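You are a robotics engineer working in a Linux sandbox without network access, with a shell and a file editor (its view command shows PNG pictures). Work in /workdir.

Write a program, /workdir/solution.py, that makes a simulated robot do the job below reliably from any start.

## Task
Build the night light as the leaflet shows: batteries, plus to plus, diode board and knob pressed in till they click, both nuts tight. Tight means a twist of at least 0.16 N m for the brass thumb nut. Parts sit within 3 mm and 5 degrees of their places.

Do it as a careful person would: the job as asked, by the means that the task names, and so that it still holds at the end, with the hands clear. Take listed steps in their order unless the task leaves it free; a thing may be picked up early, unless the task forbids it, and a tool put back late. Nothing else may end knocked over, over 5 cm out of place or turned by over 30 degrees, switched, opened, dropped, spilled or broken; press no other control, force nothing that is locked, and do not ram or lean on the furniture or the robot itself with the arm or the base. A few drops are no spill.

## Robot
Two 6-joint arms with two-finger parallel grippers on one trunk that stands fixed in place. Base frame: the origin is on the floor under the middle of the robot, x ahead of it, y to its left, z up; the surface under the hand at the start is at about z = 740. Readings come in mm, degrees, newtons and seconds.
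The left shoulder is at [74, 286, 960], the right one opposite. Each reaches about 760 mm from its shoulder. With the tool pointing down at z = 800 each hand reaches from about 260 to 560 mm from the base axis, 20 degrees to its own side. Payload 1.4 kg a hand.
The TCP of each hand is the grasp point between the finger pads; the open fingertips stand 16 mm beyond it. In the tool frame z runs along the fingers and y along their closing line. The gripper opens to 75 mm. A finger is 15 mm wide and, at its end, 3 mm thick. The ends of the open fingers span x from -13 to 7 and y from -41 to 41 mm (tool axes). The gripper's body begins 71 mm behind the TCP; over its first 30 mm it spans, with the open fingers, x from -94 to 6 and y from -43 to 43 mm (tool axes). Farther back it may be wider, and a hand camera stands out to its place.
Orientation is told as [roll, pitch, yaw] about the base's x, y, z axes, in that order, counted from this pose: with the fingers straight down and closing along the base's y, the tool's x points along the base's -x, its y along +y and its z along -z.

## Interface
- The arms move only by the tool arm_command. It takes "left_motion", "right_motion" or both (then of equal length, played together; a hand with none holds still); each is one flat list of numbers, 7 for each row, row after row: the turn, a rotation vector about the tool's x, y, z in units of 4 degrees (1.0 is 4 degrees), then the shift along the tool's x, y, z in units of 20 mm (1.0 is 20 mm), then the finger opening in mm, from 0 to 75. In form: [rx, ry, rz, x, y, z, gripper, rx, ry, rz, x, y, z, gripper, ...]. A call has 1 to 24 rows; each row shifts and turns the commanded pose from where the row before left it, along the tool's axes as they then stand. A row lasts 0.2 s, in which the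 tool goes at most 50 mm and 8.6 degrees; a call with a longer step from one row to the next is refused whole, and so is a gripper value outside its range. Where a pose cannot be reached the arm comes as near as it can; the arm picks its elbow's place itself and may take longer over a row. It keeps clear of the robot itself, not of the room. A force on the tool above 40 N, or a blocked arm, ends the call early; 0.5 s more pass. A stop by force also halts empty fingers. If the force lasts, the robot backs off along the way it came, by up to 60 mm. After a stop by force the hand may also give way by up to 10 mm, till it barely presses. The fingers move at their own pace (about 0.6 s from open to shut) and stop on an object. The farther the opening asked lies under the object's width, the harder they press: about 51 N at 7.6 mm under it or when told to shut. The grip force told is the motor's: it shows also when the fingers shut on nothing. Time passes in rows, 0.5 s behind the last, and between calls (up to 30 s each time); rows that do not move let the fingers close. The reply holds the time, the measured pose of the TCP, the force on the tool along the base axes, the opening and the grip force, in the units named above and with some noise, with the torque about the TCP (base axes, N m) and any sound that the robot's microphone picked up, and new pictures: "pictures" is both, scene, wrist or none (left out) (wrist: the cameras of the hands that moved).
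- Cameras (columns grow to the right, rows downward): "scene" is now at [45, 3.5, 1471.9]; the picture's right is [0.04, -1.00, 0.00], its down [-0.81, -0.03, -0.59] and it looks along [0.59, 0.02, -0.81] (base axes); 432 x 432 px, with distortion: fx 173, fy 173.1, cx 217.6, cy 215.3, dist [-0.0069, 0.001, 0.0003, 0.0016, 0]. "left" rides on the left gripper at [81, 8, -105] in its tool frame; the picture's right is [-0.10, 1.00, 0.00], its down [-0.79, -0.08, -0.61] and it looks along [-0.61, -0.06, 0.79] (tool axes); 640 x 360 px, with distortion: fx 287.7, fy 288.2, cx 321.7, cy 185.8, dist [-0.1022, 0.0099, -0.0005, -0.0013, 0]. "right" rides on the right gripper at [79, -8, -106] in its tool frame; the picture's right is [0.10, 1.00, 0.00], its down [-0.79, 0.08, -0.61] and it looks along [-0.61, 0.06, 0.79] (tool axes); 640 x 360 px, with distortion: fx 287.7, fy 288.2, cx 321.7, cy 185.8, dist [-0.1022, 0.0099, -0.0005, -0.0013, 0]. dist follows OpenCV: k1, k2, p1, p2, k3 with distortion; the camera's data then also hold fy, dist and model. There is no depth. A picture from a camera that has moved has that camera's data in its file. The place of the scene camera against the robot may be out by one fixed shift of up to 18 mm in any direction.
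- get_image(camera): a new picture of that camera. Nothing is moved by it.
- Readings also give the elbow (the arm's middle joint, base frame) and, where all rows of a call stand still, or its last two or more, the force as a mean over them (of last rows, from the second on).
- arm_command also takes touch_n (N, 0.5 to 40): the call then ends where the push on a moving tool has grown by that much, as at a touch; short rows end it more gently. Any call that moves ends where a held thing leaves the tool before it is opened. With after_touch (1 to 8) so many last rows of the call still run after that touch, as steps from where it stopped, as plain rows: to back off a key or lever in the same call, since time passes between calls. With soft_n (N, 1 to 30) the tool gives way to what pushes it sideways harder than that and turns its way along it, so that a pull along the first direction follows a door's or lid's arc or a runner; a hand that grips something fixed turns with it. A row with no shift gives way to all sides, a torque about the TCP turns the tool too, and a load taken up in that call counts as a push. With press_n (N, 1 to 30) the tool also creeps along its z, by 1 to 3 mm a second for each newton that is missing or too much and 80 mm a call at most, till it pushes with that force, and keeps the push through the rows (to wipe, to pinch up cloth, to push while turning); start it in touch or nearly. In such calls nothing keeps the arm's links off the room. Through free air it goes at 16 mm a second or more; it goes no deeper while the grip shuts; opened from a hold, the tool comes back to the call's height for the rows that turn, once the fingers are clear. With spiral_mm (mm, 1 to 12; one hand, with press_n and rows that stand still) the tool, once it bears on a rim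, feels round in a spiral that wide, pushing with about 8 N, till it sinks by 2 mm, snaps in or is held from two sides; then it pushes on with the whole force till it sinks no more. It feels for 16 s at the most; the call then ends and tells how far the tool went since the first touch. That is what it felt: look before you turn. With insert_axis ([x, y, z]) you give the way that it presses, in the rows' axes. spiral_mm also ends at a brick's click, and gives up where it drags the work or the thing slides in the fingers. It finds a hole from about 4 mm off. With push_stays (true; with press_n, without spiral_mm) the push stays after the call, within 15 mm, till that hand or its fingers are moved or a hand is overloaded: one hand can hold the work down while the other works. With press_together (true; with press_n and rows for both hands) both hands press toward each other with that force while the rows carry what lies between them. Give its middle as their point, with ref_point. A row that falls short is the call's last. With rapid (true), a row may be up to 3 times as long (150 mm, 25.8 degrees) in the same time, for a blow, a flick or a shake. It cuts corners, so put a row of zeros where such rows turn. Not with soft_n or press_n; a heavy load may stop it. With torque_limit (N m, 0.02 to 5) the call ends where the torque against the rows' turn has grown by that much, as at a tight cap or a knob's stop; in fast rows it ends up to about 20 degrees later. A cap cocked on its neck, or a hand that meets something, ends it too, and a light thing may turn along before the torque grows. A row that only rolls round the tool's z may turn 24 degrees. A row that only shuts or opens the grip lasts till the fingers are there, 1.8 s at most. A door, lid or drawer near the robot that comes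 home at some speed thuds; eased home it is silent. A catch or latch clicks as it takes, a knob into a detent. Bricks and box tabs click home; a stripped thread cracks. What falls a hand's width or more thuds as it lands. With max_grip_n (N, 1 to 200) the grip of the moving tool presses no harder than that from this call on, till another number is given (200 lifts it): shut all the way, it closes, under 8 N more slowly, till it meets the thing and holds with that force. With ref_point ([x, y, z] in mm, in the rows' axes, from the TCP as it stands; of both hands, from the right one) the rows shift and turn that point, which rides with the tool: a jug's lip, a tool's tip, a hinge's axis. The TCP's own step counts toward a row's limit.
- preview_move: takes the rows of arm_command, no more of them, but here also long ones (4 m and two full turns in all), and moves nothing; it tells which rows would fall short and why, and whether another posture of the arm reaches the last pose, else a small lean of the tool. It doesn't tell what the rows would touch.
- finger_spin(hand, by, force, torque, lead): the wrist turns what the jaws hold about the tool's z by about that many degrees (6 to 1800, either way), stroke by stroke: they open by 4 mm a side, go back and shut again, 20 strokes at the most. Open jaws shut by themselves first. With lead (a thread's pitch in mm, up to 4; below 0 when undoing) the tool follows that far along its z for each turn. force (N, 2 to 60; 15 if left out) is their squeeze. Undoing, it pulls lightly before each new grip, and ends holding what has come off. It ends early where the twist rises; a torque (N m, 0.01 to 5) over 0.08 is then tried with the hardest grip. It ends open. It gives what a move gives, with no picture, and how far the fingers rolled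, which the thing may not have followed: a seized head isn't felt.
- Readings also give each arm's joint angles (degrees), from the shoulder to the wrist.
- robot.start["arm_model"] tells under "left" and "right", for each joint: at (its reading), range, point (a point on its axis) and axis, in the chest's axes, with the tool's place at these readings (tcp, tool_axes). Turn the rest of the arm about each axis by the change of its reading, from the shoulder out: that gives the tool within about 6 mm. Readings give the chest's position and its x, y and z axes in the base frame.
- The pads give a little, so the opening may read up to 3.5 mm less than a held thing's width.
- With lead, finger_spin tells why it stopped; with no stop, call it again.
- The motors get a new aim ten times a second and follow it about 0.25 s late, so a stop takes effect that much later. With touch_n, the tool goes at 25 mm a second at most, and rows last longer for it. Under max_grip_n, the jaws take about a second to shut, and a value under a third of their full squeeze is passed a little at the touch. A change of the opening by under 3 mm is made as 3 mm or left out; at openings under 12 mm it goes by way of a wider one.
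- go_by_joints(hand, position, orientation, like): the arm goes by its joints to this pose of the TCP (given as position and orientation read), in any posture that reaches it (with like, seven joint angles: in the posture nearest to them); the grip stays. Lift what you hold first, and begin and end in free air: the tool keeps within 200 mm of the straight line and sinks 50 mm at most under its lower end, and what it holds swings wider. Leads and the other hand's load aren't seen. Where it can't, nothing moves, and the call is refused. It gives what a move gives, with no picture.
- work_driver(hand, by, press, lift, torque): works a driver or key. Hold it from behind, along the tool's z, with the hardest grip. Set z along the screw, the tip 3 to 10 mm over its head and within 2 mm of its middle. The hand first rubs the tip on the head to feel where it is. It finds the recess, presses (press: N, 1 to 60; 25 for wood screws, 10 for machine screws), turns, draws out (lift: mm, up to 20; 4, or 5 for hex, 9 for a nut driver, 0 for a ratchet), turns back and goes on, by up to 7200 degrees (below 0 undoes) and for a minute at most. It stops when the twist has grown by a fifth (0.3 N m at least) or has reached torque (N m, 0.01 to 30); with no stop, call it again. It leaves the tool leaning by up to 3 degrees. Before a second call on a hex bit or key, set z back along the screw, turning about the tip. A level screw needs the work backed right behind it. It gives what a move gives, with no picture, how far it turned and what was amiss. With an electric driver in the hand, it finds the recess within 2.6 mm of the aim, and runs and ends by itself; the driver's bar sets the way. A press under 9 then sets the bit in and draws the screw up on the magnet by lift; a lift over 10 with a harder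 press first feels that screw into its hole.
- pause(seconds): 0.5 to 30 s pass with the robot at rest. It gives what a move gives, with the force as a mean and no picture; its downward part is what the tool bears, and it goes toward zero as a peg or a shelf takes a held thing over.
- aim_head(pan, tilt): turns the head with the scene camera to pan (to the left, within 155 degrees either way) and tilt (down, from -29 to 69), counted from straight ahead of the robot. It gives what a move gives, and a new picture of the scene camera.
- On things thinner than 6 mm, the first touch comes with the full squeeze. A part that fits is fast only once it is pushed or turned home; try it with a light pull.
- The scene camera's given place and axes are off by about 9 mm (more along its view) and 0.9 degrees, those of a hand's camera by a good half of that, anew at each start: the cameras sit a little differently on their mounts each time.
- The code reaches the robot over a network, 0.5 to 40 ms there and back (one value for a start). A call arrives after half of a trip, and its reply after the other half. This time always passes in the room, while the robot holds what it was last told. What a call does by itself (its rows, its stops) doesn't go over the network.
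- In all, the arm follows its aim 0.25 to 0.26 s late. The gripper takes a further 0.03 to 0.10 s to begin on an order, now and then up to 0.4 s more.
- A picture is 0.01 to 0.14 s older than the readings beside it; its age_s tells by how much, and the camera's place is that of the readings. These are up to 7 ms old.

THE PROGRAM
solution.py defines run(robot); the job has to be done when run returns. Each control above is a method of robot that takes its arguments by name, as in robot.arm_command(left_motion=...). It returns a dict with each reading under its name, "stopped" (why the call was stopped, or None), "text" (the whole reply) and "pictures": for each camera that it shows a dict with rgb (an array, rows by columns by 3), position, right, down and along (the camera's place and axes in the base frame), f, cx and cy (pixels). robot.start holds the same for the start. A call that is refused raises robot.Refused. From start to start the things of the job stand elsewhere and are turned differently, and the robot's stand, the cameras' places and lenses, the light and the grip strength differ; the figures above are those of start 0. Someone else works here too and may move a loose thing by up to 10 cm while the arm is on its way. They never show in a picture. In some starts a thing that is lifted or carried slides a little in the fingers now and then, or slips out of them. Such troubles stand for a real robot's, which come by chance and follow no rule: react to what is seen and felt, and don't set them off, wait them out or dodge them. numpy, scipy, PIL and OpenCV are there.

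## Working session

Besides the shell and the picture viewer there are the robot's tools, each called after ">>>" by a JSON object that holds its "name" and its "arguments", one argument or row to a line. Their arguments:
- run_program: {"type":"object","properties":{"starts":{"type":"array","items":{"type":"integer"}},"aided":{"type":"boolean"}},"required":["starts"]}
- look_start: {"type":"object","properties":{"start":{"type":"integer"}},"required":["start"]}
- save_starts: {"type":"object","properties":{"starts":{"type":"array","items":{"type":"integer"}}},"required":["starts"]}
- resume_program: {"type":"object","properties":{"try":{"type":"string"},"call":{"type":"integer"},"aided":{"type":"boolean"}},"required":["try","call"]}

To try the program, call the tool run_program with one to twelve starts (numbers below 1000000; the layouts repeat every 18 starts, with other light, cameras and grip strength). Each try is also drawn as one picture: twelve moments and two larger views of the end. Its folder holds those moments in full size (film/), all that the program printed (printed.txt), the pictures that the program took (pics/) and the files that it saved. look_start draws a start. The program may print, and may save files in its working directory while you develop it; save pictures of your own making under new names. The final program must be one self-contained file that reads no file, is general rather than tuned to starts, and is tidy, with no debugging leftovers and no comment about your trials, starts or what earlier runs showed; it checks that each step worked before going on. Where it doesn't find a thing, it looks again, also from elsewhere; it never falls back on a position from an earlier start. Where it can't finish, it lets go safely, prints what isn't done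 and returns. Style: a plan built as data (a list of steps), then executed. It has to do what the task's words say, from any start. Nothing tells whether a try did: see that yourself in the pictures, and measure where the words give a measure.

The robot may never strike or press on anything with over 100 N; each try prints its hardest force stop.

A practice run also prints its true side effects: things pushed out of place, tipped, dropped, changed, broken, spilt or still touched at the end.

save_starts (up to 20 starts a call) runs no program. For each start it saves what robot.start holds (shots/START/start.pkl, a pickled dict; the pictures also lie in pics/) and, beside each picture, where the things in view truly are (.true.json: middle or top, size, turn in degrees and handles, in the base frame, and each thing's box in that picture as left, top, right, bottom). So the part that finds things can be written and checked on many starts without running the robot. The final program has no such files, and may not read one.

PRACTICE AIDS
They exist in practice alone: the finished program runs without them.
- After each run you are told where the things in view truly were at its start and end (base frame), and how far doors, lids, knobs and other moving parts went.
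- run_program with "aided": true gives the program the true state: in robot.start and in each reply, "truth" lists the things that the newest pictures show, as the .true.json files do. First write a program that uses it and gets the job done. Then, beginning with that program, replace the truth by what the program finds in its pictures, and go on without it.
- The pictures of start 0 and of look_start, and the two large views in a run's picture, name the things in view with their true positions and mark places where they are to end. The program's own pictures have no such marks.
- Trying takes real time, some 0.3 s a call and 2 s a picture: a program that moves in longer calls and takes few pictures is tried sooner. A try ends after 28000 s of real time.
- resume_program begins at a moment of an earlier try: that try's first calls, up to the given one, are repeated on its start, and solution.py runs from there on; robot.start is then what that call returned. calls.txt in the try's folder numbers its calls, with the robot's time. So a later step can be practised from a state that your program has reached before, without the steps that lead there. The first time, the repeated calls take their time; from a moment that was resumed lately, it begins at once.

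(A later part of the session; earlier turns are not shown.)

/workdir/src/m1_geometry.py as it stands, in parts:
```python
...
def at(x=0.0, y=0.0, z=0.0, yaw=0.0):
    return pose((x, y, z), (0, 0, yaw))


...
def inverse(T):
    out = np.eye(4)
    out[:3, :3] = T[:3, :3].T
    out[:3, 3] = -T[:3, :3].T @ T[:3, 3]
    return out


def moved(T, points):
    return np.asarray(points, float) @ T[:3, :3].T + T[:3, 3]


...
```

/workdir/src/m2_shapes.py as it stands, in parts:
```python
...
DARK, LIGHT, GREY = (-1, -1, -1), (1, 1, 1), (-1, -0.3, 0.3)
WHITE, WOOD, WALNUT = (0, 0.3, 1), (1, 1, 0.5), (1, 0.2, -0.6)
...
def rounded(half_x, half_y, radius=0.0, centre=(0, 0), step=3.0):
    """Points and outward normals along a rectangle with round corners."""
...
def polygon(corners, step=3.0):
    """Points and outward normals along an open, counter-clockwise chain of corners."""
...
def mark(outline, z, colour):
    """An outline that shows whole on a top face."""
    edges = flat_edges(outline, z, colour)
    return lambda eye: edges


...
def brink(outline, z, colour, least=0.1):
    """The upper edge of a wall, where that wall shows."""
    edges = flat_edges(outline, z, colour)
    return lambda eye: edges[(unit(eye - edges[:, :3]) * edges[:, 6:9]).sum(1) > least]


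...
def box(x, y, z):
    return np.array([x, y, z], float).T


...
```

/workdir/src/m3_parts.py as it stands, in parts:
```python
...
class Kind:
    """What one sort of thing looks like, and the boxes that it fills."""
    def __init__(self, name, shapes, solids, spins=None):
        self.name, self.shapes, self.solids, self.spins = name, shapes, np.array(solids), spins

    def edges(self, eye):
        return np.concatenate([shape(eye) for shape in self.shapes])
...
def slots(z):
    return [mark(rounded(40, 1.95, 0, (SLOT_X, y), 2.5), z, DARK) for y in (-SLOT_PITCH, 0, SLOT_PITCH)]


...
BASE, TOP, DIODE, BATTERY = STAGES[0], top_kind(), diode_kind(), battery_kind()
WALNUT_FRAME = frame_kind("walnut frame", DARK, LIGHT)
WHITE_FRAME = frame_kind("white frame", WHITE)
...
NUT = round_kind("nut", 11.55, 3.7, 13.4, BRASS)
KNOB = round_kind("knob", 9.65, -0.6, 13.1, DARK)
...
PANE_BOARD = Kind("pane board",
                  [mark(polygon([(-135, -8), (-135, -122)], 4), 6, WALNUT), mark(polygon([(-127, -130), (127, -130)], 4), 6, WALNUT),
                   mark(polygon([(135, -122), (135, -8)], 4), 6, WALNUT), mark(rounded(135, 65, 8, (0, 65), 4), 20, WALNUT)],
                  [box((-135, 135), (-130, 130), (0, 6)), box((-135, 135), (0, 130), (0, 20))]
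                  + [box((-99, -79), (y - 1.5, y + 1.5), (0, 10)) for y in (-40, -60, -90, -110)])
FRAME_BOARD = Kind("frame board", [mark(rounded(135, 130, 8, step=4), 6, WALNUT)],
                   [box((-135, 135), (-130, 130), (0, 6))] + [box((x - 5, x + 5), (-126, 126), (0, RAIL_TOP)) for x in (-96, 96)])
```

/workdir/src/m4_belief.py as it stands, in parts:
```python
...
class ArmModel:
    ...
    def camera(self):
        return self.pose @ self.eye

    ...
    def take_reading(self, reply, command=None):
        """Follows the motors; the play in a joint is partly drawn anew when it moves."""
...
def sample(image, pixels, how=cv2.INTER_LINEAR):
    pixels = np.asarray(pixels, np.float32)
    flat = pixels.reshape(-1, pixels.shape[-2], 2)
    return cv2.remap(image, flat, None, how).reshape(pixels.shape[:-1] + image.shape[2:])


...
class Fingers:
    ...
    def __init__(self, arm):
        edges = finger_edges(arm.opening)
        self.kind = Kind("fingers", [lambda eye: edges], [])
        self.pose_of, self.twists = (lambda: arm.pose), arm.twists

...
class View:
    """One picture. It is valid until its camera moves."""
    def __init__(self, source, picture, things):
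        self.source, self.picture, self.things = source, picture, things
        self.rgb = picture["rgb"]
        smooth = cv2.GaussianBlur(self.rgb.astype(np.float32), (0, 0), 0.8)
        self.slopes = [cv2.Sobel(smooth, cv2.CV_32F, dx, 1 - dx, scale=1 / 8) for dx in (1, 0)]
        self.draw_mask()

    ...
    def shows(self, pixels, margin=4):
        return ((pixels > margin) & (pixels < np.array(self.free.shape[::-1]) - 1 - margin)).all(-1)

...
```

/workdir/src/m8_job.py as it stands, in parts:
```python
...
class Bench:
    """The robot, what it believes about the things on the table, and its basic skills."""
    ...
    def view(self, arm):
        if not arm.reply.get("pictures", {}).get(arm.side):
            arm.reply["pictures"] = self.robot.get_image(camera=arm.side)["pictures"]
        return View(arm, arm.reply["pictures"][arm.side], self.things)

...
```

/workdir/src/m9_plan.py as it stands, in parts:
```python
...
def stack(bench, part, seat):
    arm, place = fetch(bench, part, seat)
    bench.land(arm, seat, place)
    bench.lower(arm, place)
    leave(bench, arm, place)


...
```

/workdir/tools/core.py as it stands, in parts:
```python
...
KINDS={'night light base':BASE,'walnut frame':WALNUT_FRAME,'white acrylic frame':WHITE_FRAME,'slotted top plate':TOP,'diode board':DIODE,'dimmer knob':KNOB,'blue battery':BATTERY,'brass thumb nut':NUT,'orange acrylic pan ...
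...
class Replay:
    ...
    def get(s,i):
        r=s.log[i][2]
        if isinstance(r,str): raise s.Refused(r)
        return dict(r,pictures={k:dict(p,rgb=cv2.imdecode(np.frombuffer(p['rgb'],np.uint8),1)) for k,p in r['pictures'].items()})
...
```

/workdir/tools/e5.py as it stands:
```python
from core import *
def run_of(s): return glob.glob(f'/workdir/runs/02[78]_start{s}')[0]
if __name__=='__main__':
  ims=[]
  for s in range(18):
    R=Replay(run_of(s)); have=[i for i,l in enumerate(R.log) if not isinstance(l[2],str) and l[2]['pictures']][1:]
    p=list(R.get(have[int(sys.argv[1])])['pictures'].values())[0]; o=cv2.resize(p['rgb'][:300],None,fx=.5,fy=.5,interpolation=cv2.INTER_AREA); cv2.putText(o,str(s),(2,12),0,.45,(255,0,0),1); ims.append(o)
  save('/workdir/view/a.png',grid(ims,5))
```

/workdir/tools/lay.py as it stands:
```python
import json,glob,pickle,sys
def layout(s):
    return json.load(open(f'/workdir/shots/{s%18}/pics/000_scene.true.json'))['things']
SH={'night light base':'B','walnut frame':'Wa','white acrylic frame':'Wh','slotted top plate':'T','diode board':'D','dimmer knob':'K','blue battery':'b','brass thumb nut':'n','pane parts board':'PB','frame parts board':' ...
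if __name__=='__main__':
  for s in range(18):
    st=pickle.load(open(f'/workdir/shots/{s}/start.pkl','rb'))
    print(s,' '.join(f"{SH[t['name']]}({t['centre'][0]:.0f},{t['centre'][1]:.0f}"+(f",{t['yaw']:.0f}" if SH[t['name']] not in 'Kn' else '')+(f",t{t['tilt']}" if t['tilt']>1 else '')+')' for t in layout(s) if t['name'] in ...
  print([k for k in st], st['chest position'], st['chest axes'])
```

View /workdir/view/a.png

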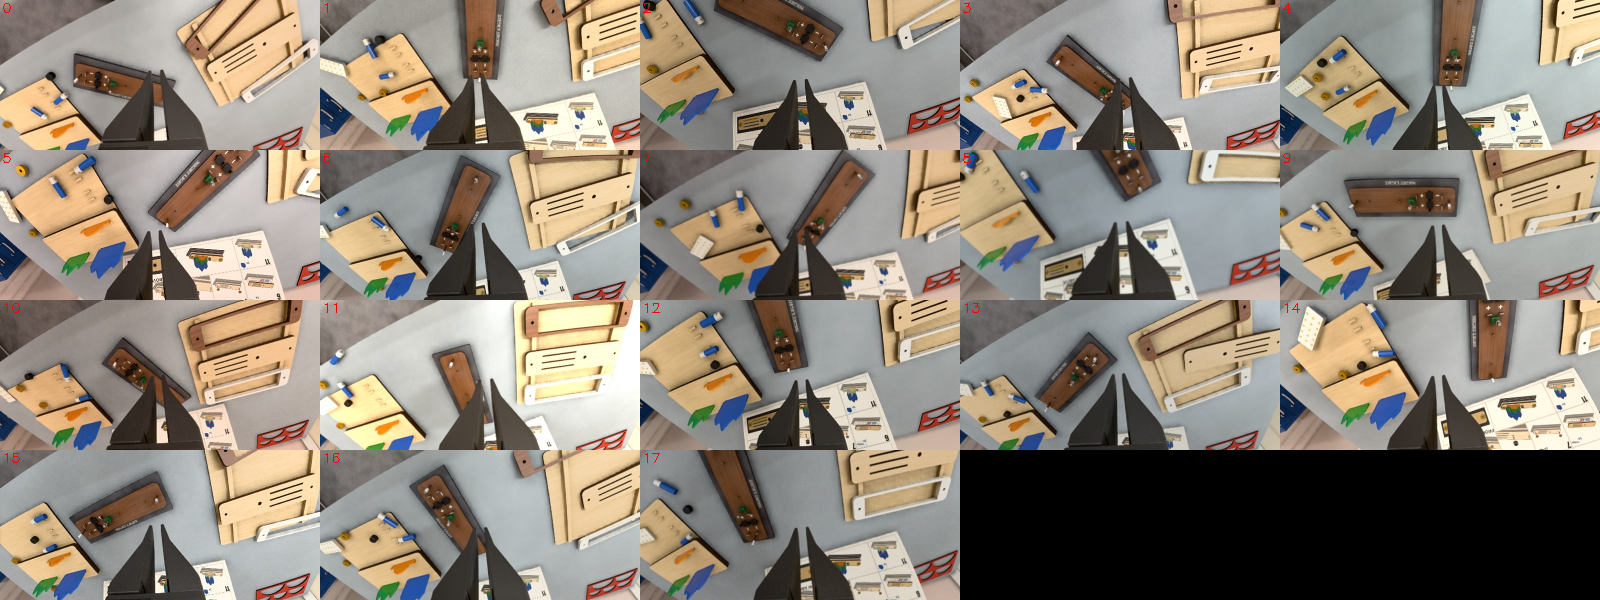

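```bash
cd /workdir
cat > src/m7_search.py <<'E'


# --------------------------------------------------------------- searching

SEARCH_X, SEARCH_Y, CELL, TILE = np.arange(0, 900, 2.0), np.arange(-840, 840, 2.0), 2.0, 60
PANE_SLOTS = [at(x, y, 6) for x in (-66, 62) for y in (20, 95)]


def edge_maps(view, height, colours, pool):
    """For each colour and each of 16 outward directions, how well the top view shows such an edge."""
    grid = np.stack(np.meshgrid(SEARCH_X, SEARCH_Y, [height], indexing="ij"), -1)[:, :, 0]
    eye, pixels = view.source.camera[:3, 3], view.pixels(grid)
    seen = (sample(view.free, pixels) > 0) & view.shows(pixels) & (np.linalg.norm(grid - eye, axis=2) < 1.7 * (eye[2] - height))
    top, maps = sample(view.smooth, pixels), []
    for colour in colours:
        slopes = [cv2.Sobel(top @ colour.astype(np.float32), cv2.CV_32F, dx, 1 - dx, scale=1 / 8) for dx in (0, 1)]
        for angle in np.arange(16) * np.pi / 8:
            c, s = np.float32(np.cos(angle)), np.float32(np.sin(angle))
            fall = np.maximum(-c * slopes[0] - s * slopes[1] - abs(c * slopes[1] - s * slopes[0]), 0)
            fall = cv2.dilate(fall / (fall + 5) * seen, np.ones((2 * pool + 1,) * 2))
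            maps.append(np.where(seen, fall, np.float32(0.25))[::pool, ::pool])
    return np.array(maps), seen[::pool, ::pool]


def sightings(view, kind, level):
    """Scores and poses at which a kind of thing, lying flat on a level, matches the picture."""
    size = np.linalg.norm(kind.high[:2])
    pool = 1 + (size > 80) + (size > 150)
    cell, height, eye = CELL * pool, level + min(kind.high[2] - kind.low[2], 16) / 2, view.source.camera[:3, 3]
    colours = np.unique(np.concatenate([kind.edges(np.array([x, 0, 300])) for x in (-300, 300)])[:, 9:], axis=0)
    maps, seen = edge_maps(view, height, colours, pool)
    pad = int(size / cell) + 12
    maps, found = np.pad(maps, ((0, 0), (pad, pad + TILE), (pad, pad + TILE)), constant_values=0.25), []
    near = cv2.dilate(seen.astype(np.uint8), np.ones((pad // 2,) * 2))
    for i, j in itertools.product(range(int(160 / cell), int(760 / cell), TILE), range(0, seen.shape[1], TILE)):
        if not near[i:i + TILE, j:j + TILE].any():
            continue
        corner = np.array([SEARCH_X[0] + i * cell, SEARCH_Y[0] + j * cell])
        middle, yaws, scores = corner + TILE * cell / 2, range(0, 1 if kind.spins == 2 else 360, 4 if size > 40 else 10), []
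        for yaw in yaws:
            T = at(*middle, level - kind.low[2], yaw)
            edges = kind.edges(moved(inverse(T), eye))
            edges = edges[np.linspace(0, len(edges) - 1, 70).astype(int)]
            points, outward = moved(T, edges[:, :3]), edges[:, 6:9] @ T[:3, :3].T
            points = eye + (points - eye) * ((height - eye[2]) / (points[:, 2:] - eye[2]))
            cells = ((points[:, :2] - middle) / cell).round().astype(int).clip(-pad, pad) + (pad + i, pad + j)
            layers = 16 * (edges[:, 9:] @ colours.T).argmax(1) + np.round(np.arctan2(outward[:, 1], outward[:, 0]) * 8 / np.pi) % 16
            scores.append(sum(maps[k, a:a + TILE, b:b + TILE] for k, (a, b) in zip(layers.astype(int), cells)) / len(edges))
        best, turns = np.max(scores, 0), np.argmax(scores, 0)
        for a, b in np.argwhere((best == cv2.dilate(best, np.ones((11, 11)))) & (best > 0.36)):
            found.append((best[a, b], at(*(corner + cell * np.array([a, b])), level - kind.low[2], yaws[turns[a, b]])))
    return found
E
python3 - <<'E'
def sub(f,a,b):
    s=open(f).read(); assert a in s,(f,a); open(f,'w').write(s.replace(a,b,1))
sub('/workdir/src/m3_parts.py','''np.array(solids), spins
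''','''np.array(solids), spins
        self.low, self.high = self.solids[:, 0].min(0), self.solids[:, 1].max(0)
''')
sub('/workdir/src/m4_belief.py','''Kind("fingers", [lambda eye: edges], [])''','''Kind("fingers", [lambda eye: edges], [box((0, 0), (0, 0), (0, 0))])''')
sub('/workdir/src/m4_belief.py','''        smooth = cv2.GaussianBlur(self.rgb.astype(np.float32), (0, 0), 0.8)
        self.slopes = [cv2.Sobel(smooth,''','''        self.smooth = cv2.GaussianBlur(self.rgb.astype(np.float32), (0, 0), 0.8)
        self.slopes = [cv2.Sobel(self.smooth,''')
sub('/workdir/src/m3_parts.py','''mark(rounded(135, 65, 8, (0, 65), 4), 20, WALNUT)],''','''mark(polygon([(135, 8), (135, 122)], 4), 20, WALNUT),
                   mark(polygon([(127, 130), (-127, 130)], 4), 20, WALNUT), mark(polygon([(-135, 122), (-135, 8)], 4), 20, WALNUT),
                   brink(polygon([(-127, 0), (127, 0)], 4), 20, LIGHT)],''')
E
cat > tools/e6.py <<'E'
from e5 import *
from lay import layout
NAMES=dict(KINDS); NAMES.update({'pane parts board':PANE_BOARD,'frame parts board':FRAME_BOARD})
def load(s):
    R=Replay(run_of(s)); b=Bench(R); shots=[]; T={}
    for i,l in enumerate(R.log):
        if i and not isinstance(l[2],str) and l[2]['pictures'] and l[0]=='arm_command':
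            r=R.get(i); shots.append(([a for a in b.arms if a.side in r['pictures']][0],r))
    tr=[]
    for l in R.log:
        for t in (l[2].get('truth') or []) if not isinstance(l[2],str) else []:
            if t['name'] in NAMES and not any(u['name']==t['name'] and u['centre']==t['centre'] for u in tr): tr.append(t)
    return b,shots,tr
if __name__=='__main__':
  for s in map(int,sys.argv[1:]):
    b,shots,tr=load(s)
    for kind,level in ((BASE,740),(PANE_BOARD,740),(FRAME_BOARD,740),(TOP,752),(WALNUT_FRAME,750),(WHITE_FRAME,750),(DIODE,744),(BATTERY,744),(NUT,744),(KNOB,744)):
        t0=time.time(); C=[]
        for k,(a,r) in enumerate(shots):
            a.take_reading(r); v=View(a,r['pictures'][a.side],b.things)
            C+=[(sc,k,T) for sc,T in sightings(v,kind,level)]
        C.sort(key=lambda c:-c[0]); P=np.array([t['centre'][:2] for t in tr if NAMES[t['name']] is kind])
        print(s,kind.name,'%.1fs'%(time.time()-t0),len(C),' '.join('%.2f%s'%(sc,'+' if np.linalg.norm(P-T[:2,3],axis=1).min()<45 else '-') for sc,k,T in C[:12]))
E
python3 tools/e6.py 0 11
```

```text
0 base 11.1s 416 0.80+ 0.76+ 0.66+ 0.65+ 0.55- 0.52- 0.51- 0.51- 0.51- 0.50- 0.50- 0.50-
0 pane board 4.2s 224 0.67- 0.62+ 0.60- 0.60+ 0.60- 0.59+ 0.57- 0.56- 0.55- 0.55- 0.55- 0.55-
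0 frame board 3.9s 209 0.67+ 0.63- 0.63- 0.60- 0.59+ 0.58+ 0.58+ 0.57+ 0.57+ 0.57- 0.56+ 0.55-
0 top plate 6.6s 546 0.87+ 0.82+ 0.80+ 0.77+ 0.75+ 0.75- 0.73- 0.73- 0.72- 0.69- 0.69- 0.69-
0 walnut frame 8.7s 691 0.89+ 0.79+ 0.75- 0.74+ 0.74+ 0.74+ 0.74+ 0.73- 0.70- 0.69- 0.69- 0.68+
0 white frame 7.8s 489 0.71+ 0.71+ 0.67- 0.64- 0.64- 0.62+ 0.62- 0.61- 0.61- 0.60- 0.60- 0.58-
0 diode board 17.3s 292 0.78+ 0.78+ 0.73+ 0.61+ 0.61+ 0.57+ 0.57- 0.57+ 0.56- 0.56+ 0.55+ 0.54-
0 battery 12.4s 1271 0.91+ 0.87+ 0.87+ 0.84+ 0.84+ 0.83+ 0.83+ 0.82+ 0.81+ 0.78- 0.78- 0.74+
0 nut 1.8s 526 0.89+ 0.88+ 0.88+ 0.84- 0.84- 0.83- 0.83- 0.81+ 0.80+ 0.76- 0.75+ 0.75-
0 knob 1.5s 1375 0.94+ 0.93+ 0.93+ 0.93+ 0.92+ 0.90+ 0.89- 0.88- 0.88- 0.85- 0.82- 0.82-
11 base 10.3s 556 0.81+ 0.73+ 0.60+ 0.57- 0.56- 0.55- 0.55- 0.54- 0.54- 0.53- 0.53- 0.53-
11 pane board 3.9s 245 0.64+ 0.64+ 0.61- 0.60- 0.58- 0.56+ 0.56- 0.56- 0.55- 0.55- 0.54- 0.53+
11 frame board 3.7s 215 0.66- 0.60- 0.60+ 0.59- 0.59+ 0.59- 0.58- 0.55- 0.55+ 0.54+ 0.53- 0.53+
11 top plate 6.5s 670 0.85+ 0.82+ 0.79+ 0.79+ 0.79- 0.79- 0.78+ 0.74- 0.72- 0.70- 0.70- 0.69+
11 walnut frame 8.8s 810 0.91+ 0.90+ 0.80+ 0.78+ 0.71- 0.71+ 0.71- 0.70- 0.69+ 0.69- 0.69- 0.68-
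11 white frame 7.7s 603 0.78+ 0.77+ 0.72+ 0.66- 0.66- 0.65- 0.64- 0.64- 0.63- 0.63+ 0.62- 0.62-
11 diode board 16.8s 369 0.85+ 0.78+ 0.77+ 0.69+ 0.66+ 0.63+ 0.61+ 0.60+ 0.60+ 0.58+ 0.58+ 0.57+
11 battery 11.3s 1455 0.86+ 0.84+ 0.83+ 0.83+ 0.82+ 0.78+ 0.78+ 0.77+ 0.76+ 0.75+ 0.73+ 0.71+
11 nut 1.6s 667 0.90+ 0.88+ 0.88+ 0.87+ 0.86+ 0.85+ 0.82- 0.81- 0.80- 0.79- 0.78+ 0.77-
11 knob 1.7s 1791 0.95+ 0.95+ 0.95+ 0.95+ 0.94+ 0.94+ 0.94+ 0.92+ 0.92+ 0.91+ 0.86- 0.84-
```

```bash
cd /workdir; wc -l src/*.py tools/*.py
```

```text
   190 src/m1_geometry.py
   144 src/m2_shapes.py
   134 src/m3_parts.py
   404 src/m4_belief.py
   131 src/m5_arm.py
   227 src/m6_planner.py
    52 src/m7_search.py
   294 src/m8_job.py
    63 src/m9_plan.py
    57 src/z_debug.py
     9 tools/a.py
    30 tools/a1.py
    26 tools/a2.py
    17 tools/a3.py
    32 tools/a4.py
    26 tools/a5.py
     9 tools/a6.py
    13 tools/a7.py
    17 tools/a8.py
    55 tools/a9.py
    15 tools/b0.py
    41 tools/b1.py
    12 tools/b2.py
    25 tools/b3.py
    29 tools/b4.py
    10 tools/b5.py
    12 tools/b6.py
     9 tools/b7.py
    35 tools/b8.py
    46 tools/ba.py
    12 tools/c0.py
    30 tools/c1.py
    21 tools/c2.py
    13 tools/c3.py
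    32 tools/c4.py
    12 tools/c5.py
    13 tools/c6.py
    10 tools/c7.py
    12 tools/c8.py
    69 tools/core.py
    12 tools/d0.py
     7 tools/d1.py
    16 tools/d2.py
     8 tools/e0.py
    11 tools/e1.py
     9 tools/e2.py
    12 tools/e3.py
    10 tools/e4.py
     8 tools/e5.py
    23 tools/e6.py
    33 tools/fr.py
     9 tools/lay.py
    83 tools/lib0.py
    19 tools/mont.py
    14 tools/ov.py
    11 tools/pics.py
    34 tools/t1.py
    15 tools/t2.py
    21 tools/t3.py
    20 tools/t4.py
    25 tools/t5.py
    28 tools/t6.py
    19 tools/t7.py
    21 tools/t8.py
     7 tools/t9.py
    28 tools/t_common.py
    92 tools/vis0.py
  2983 total
```

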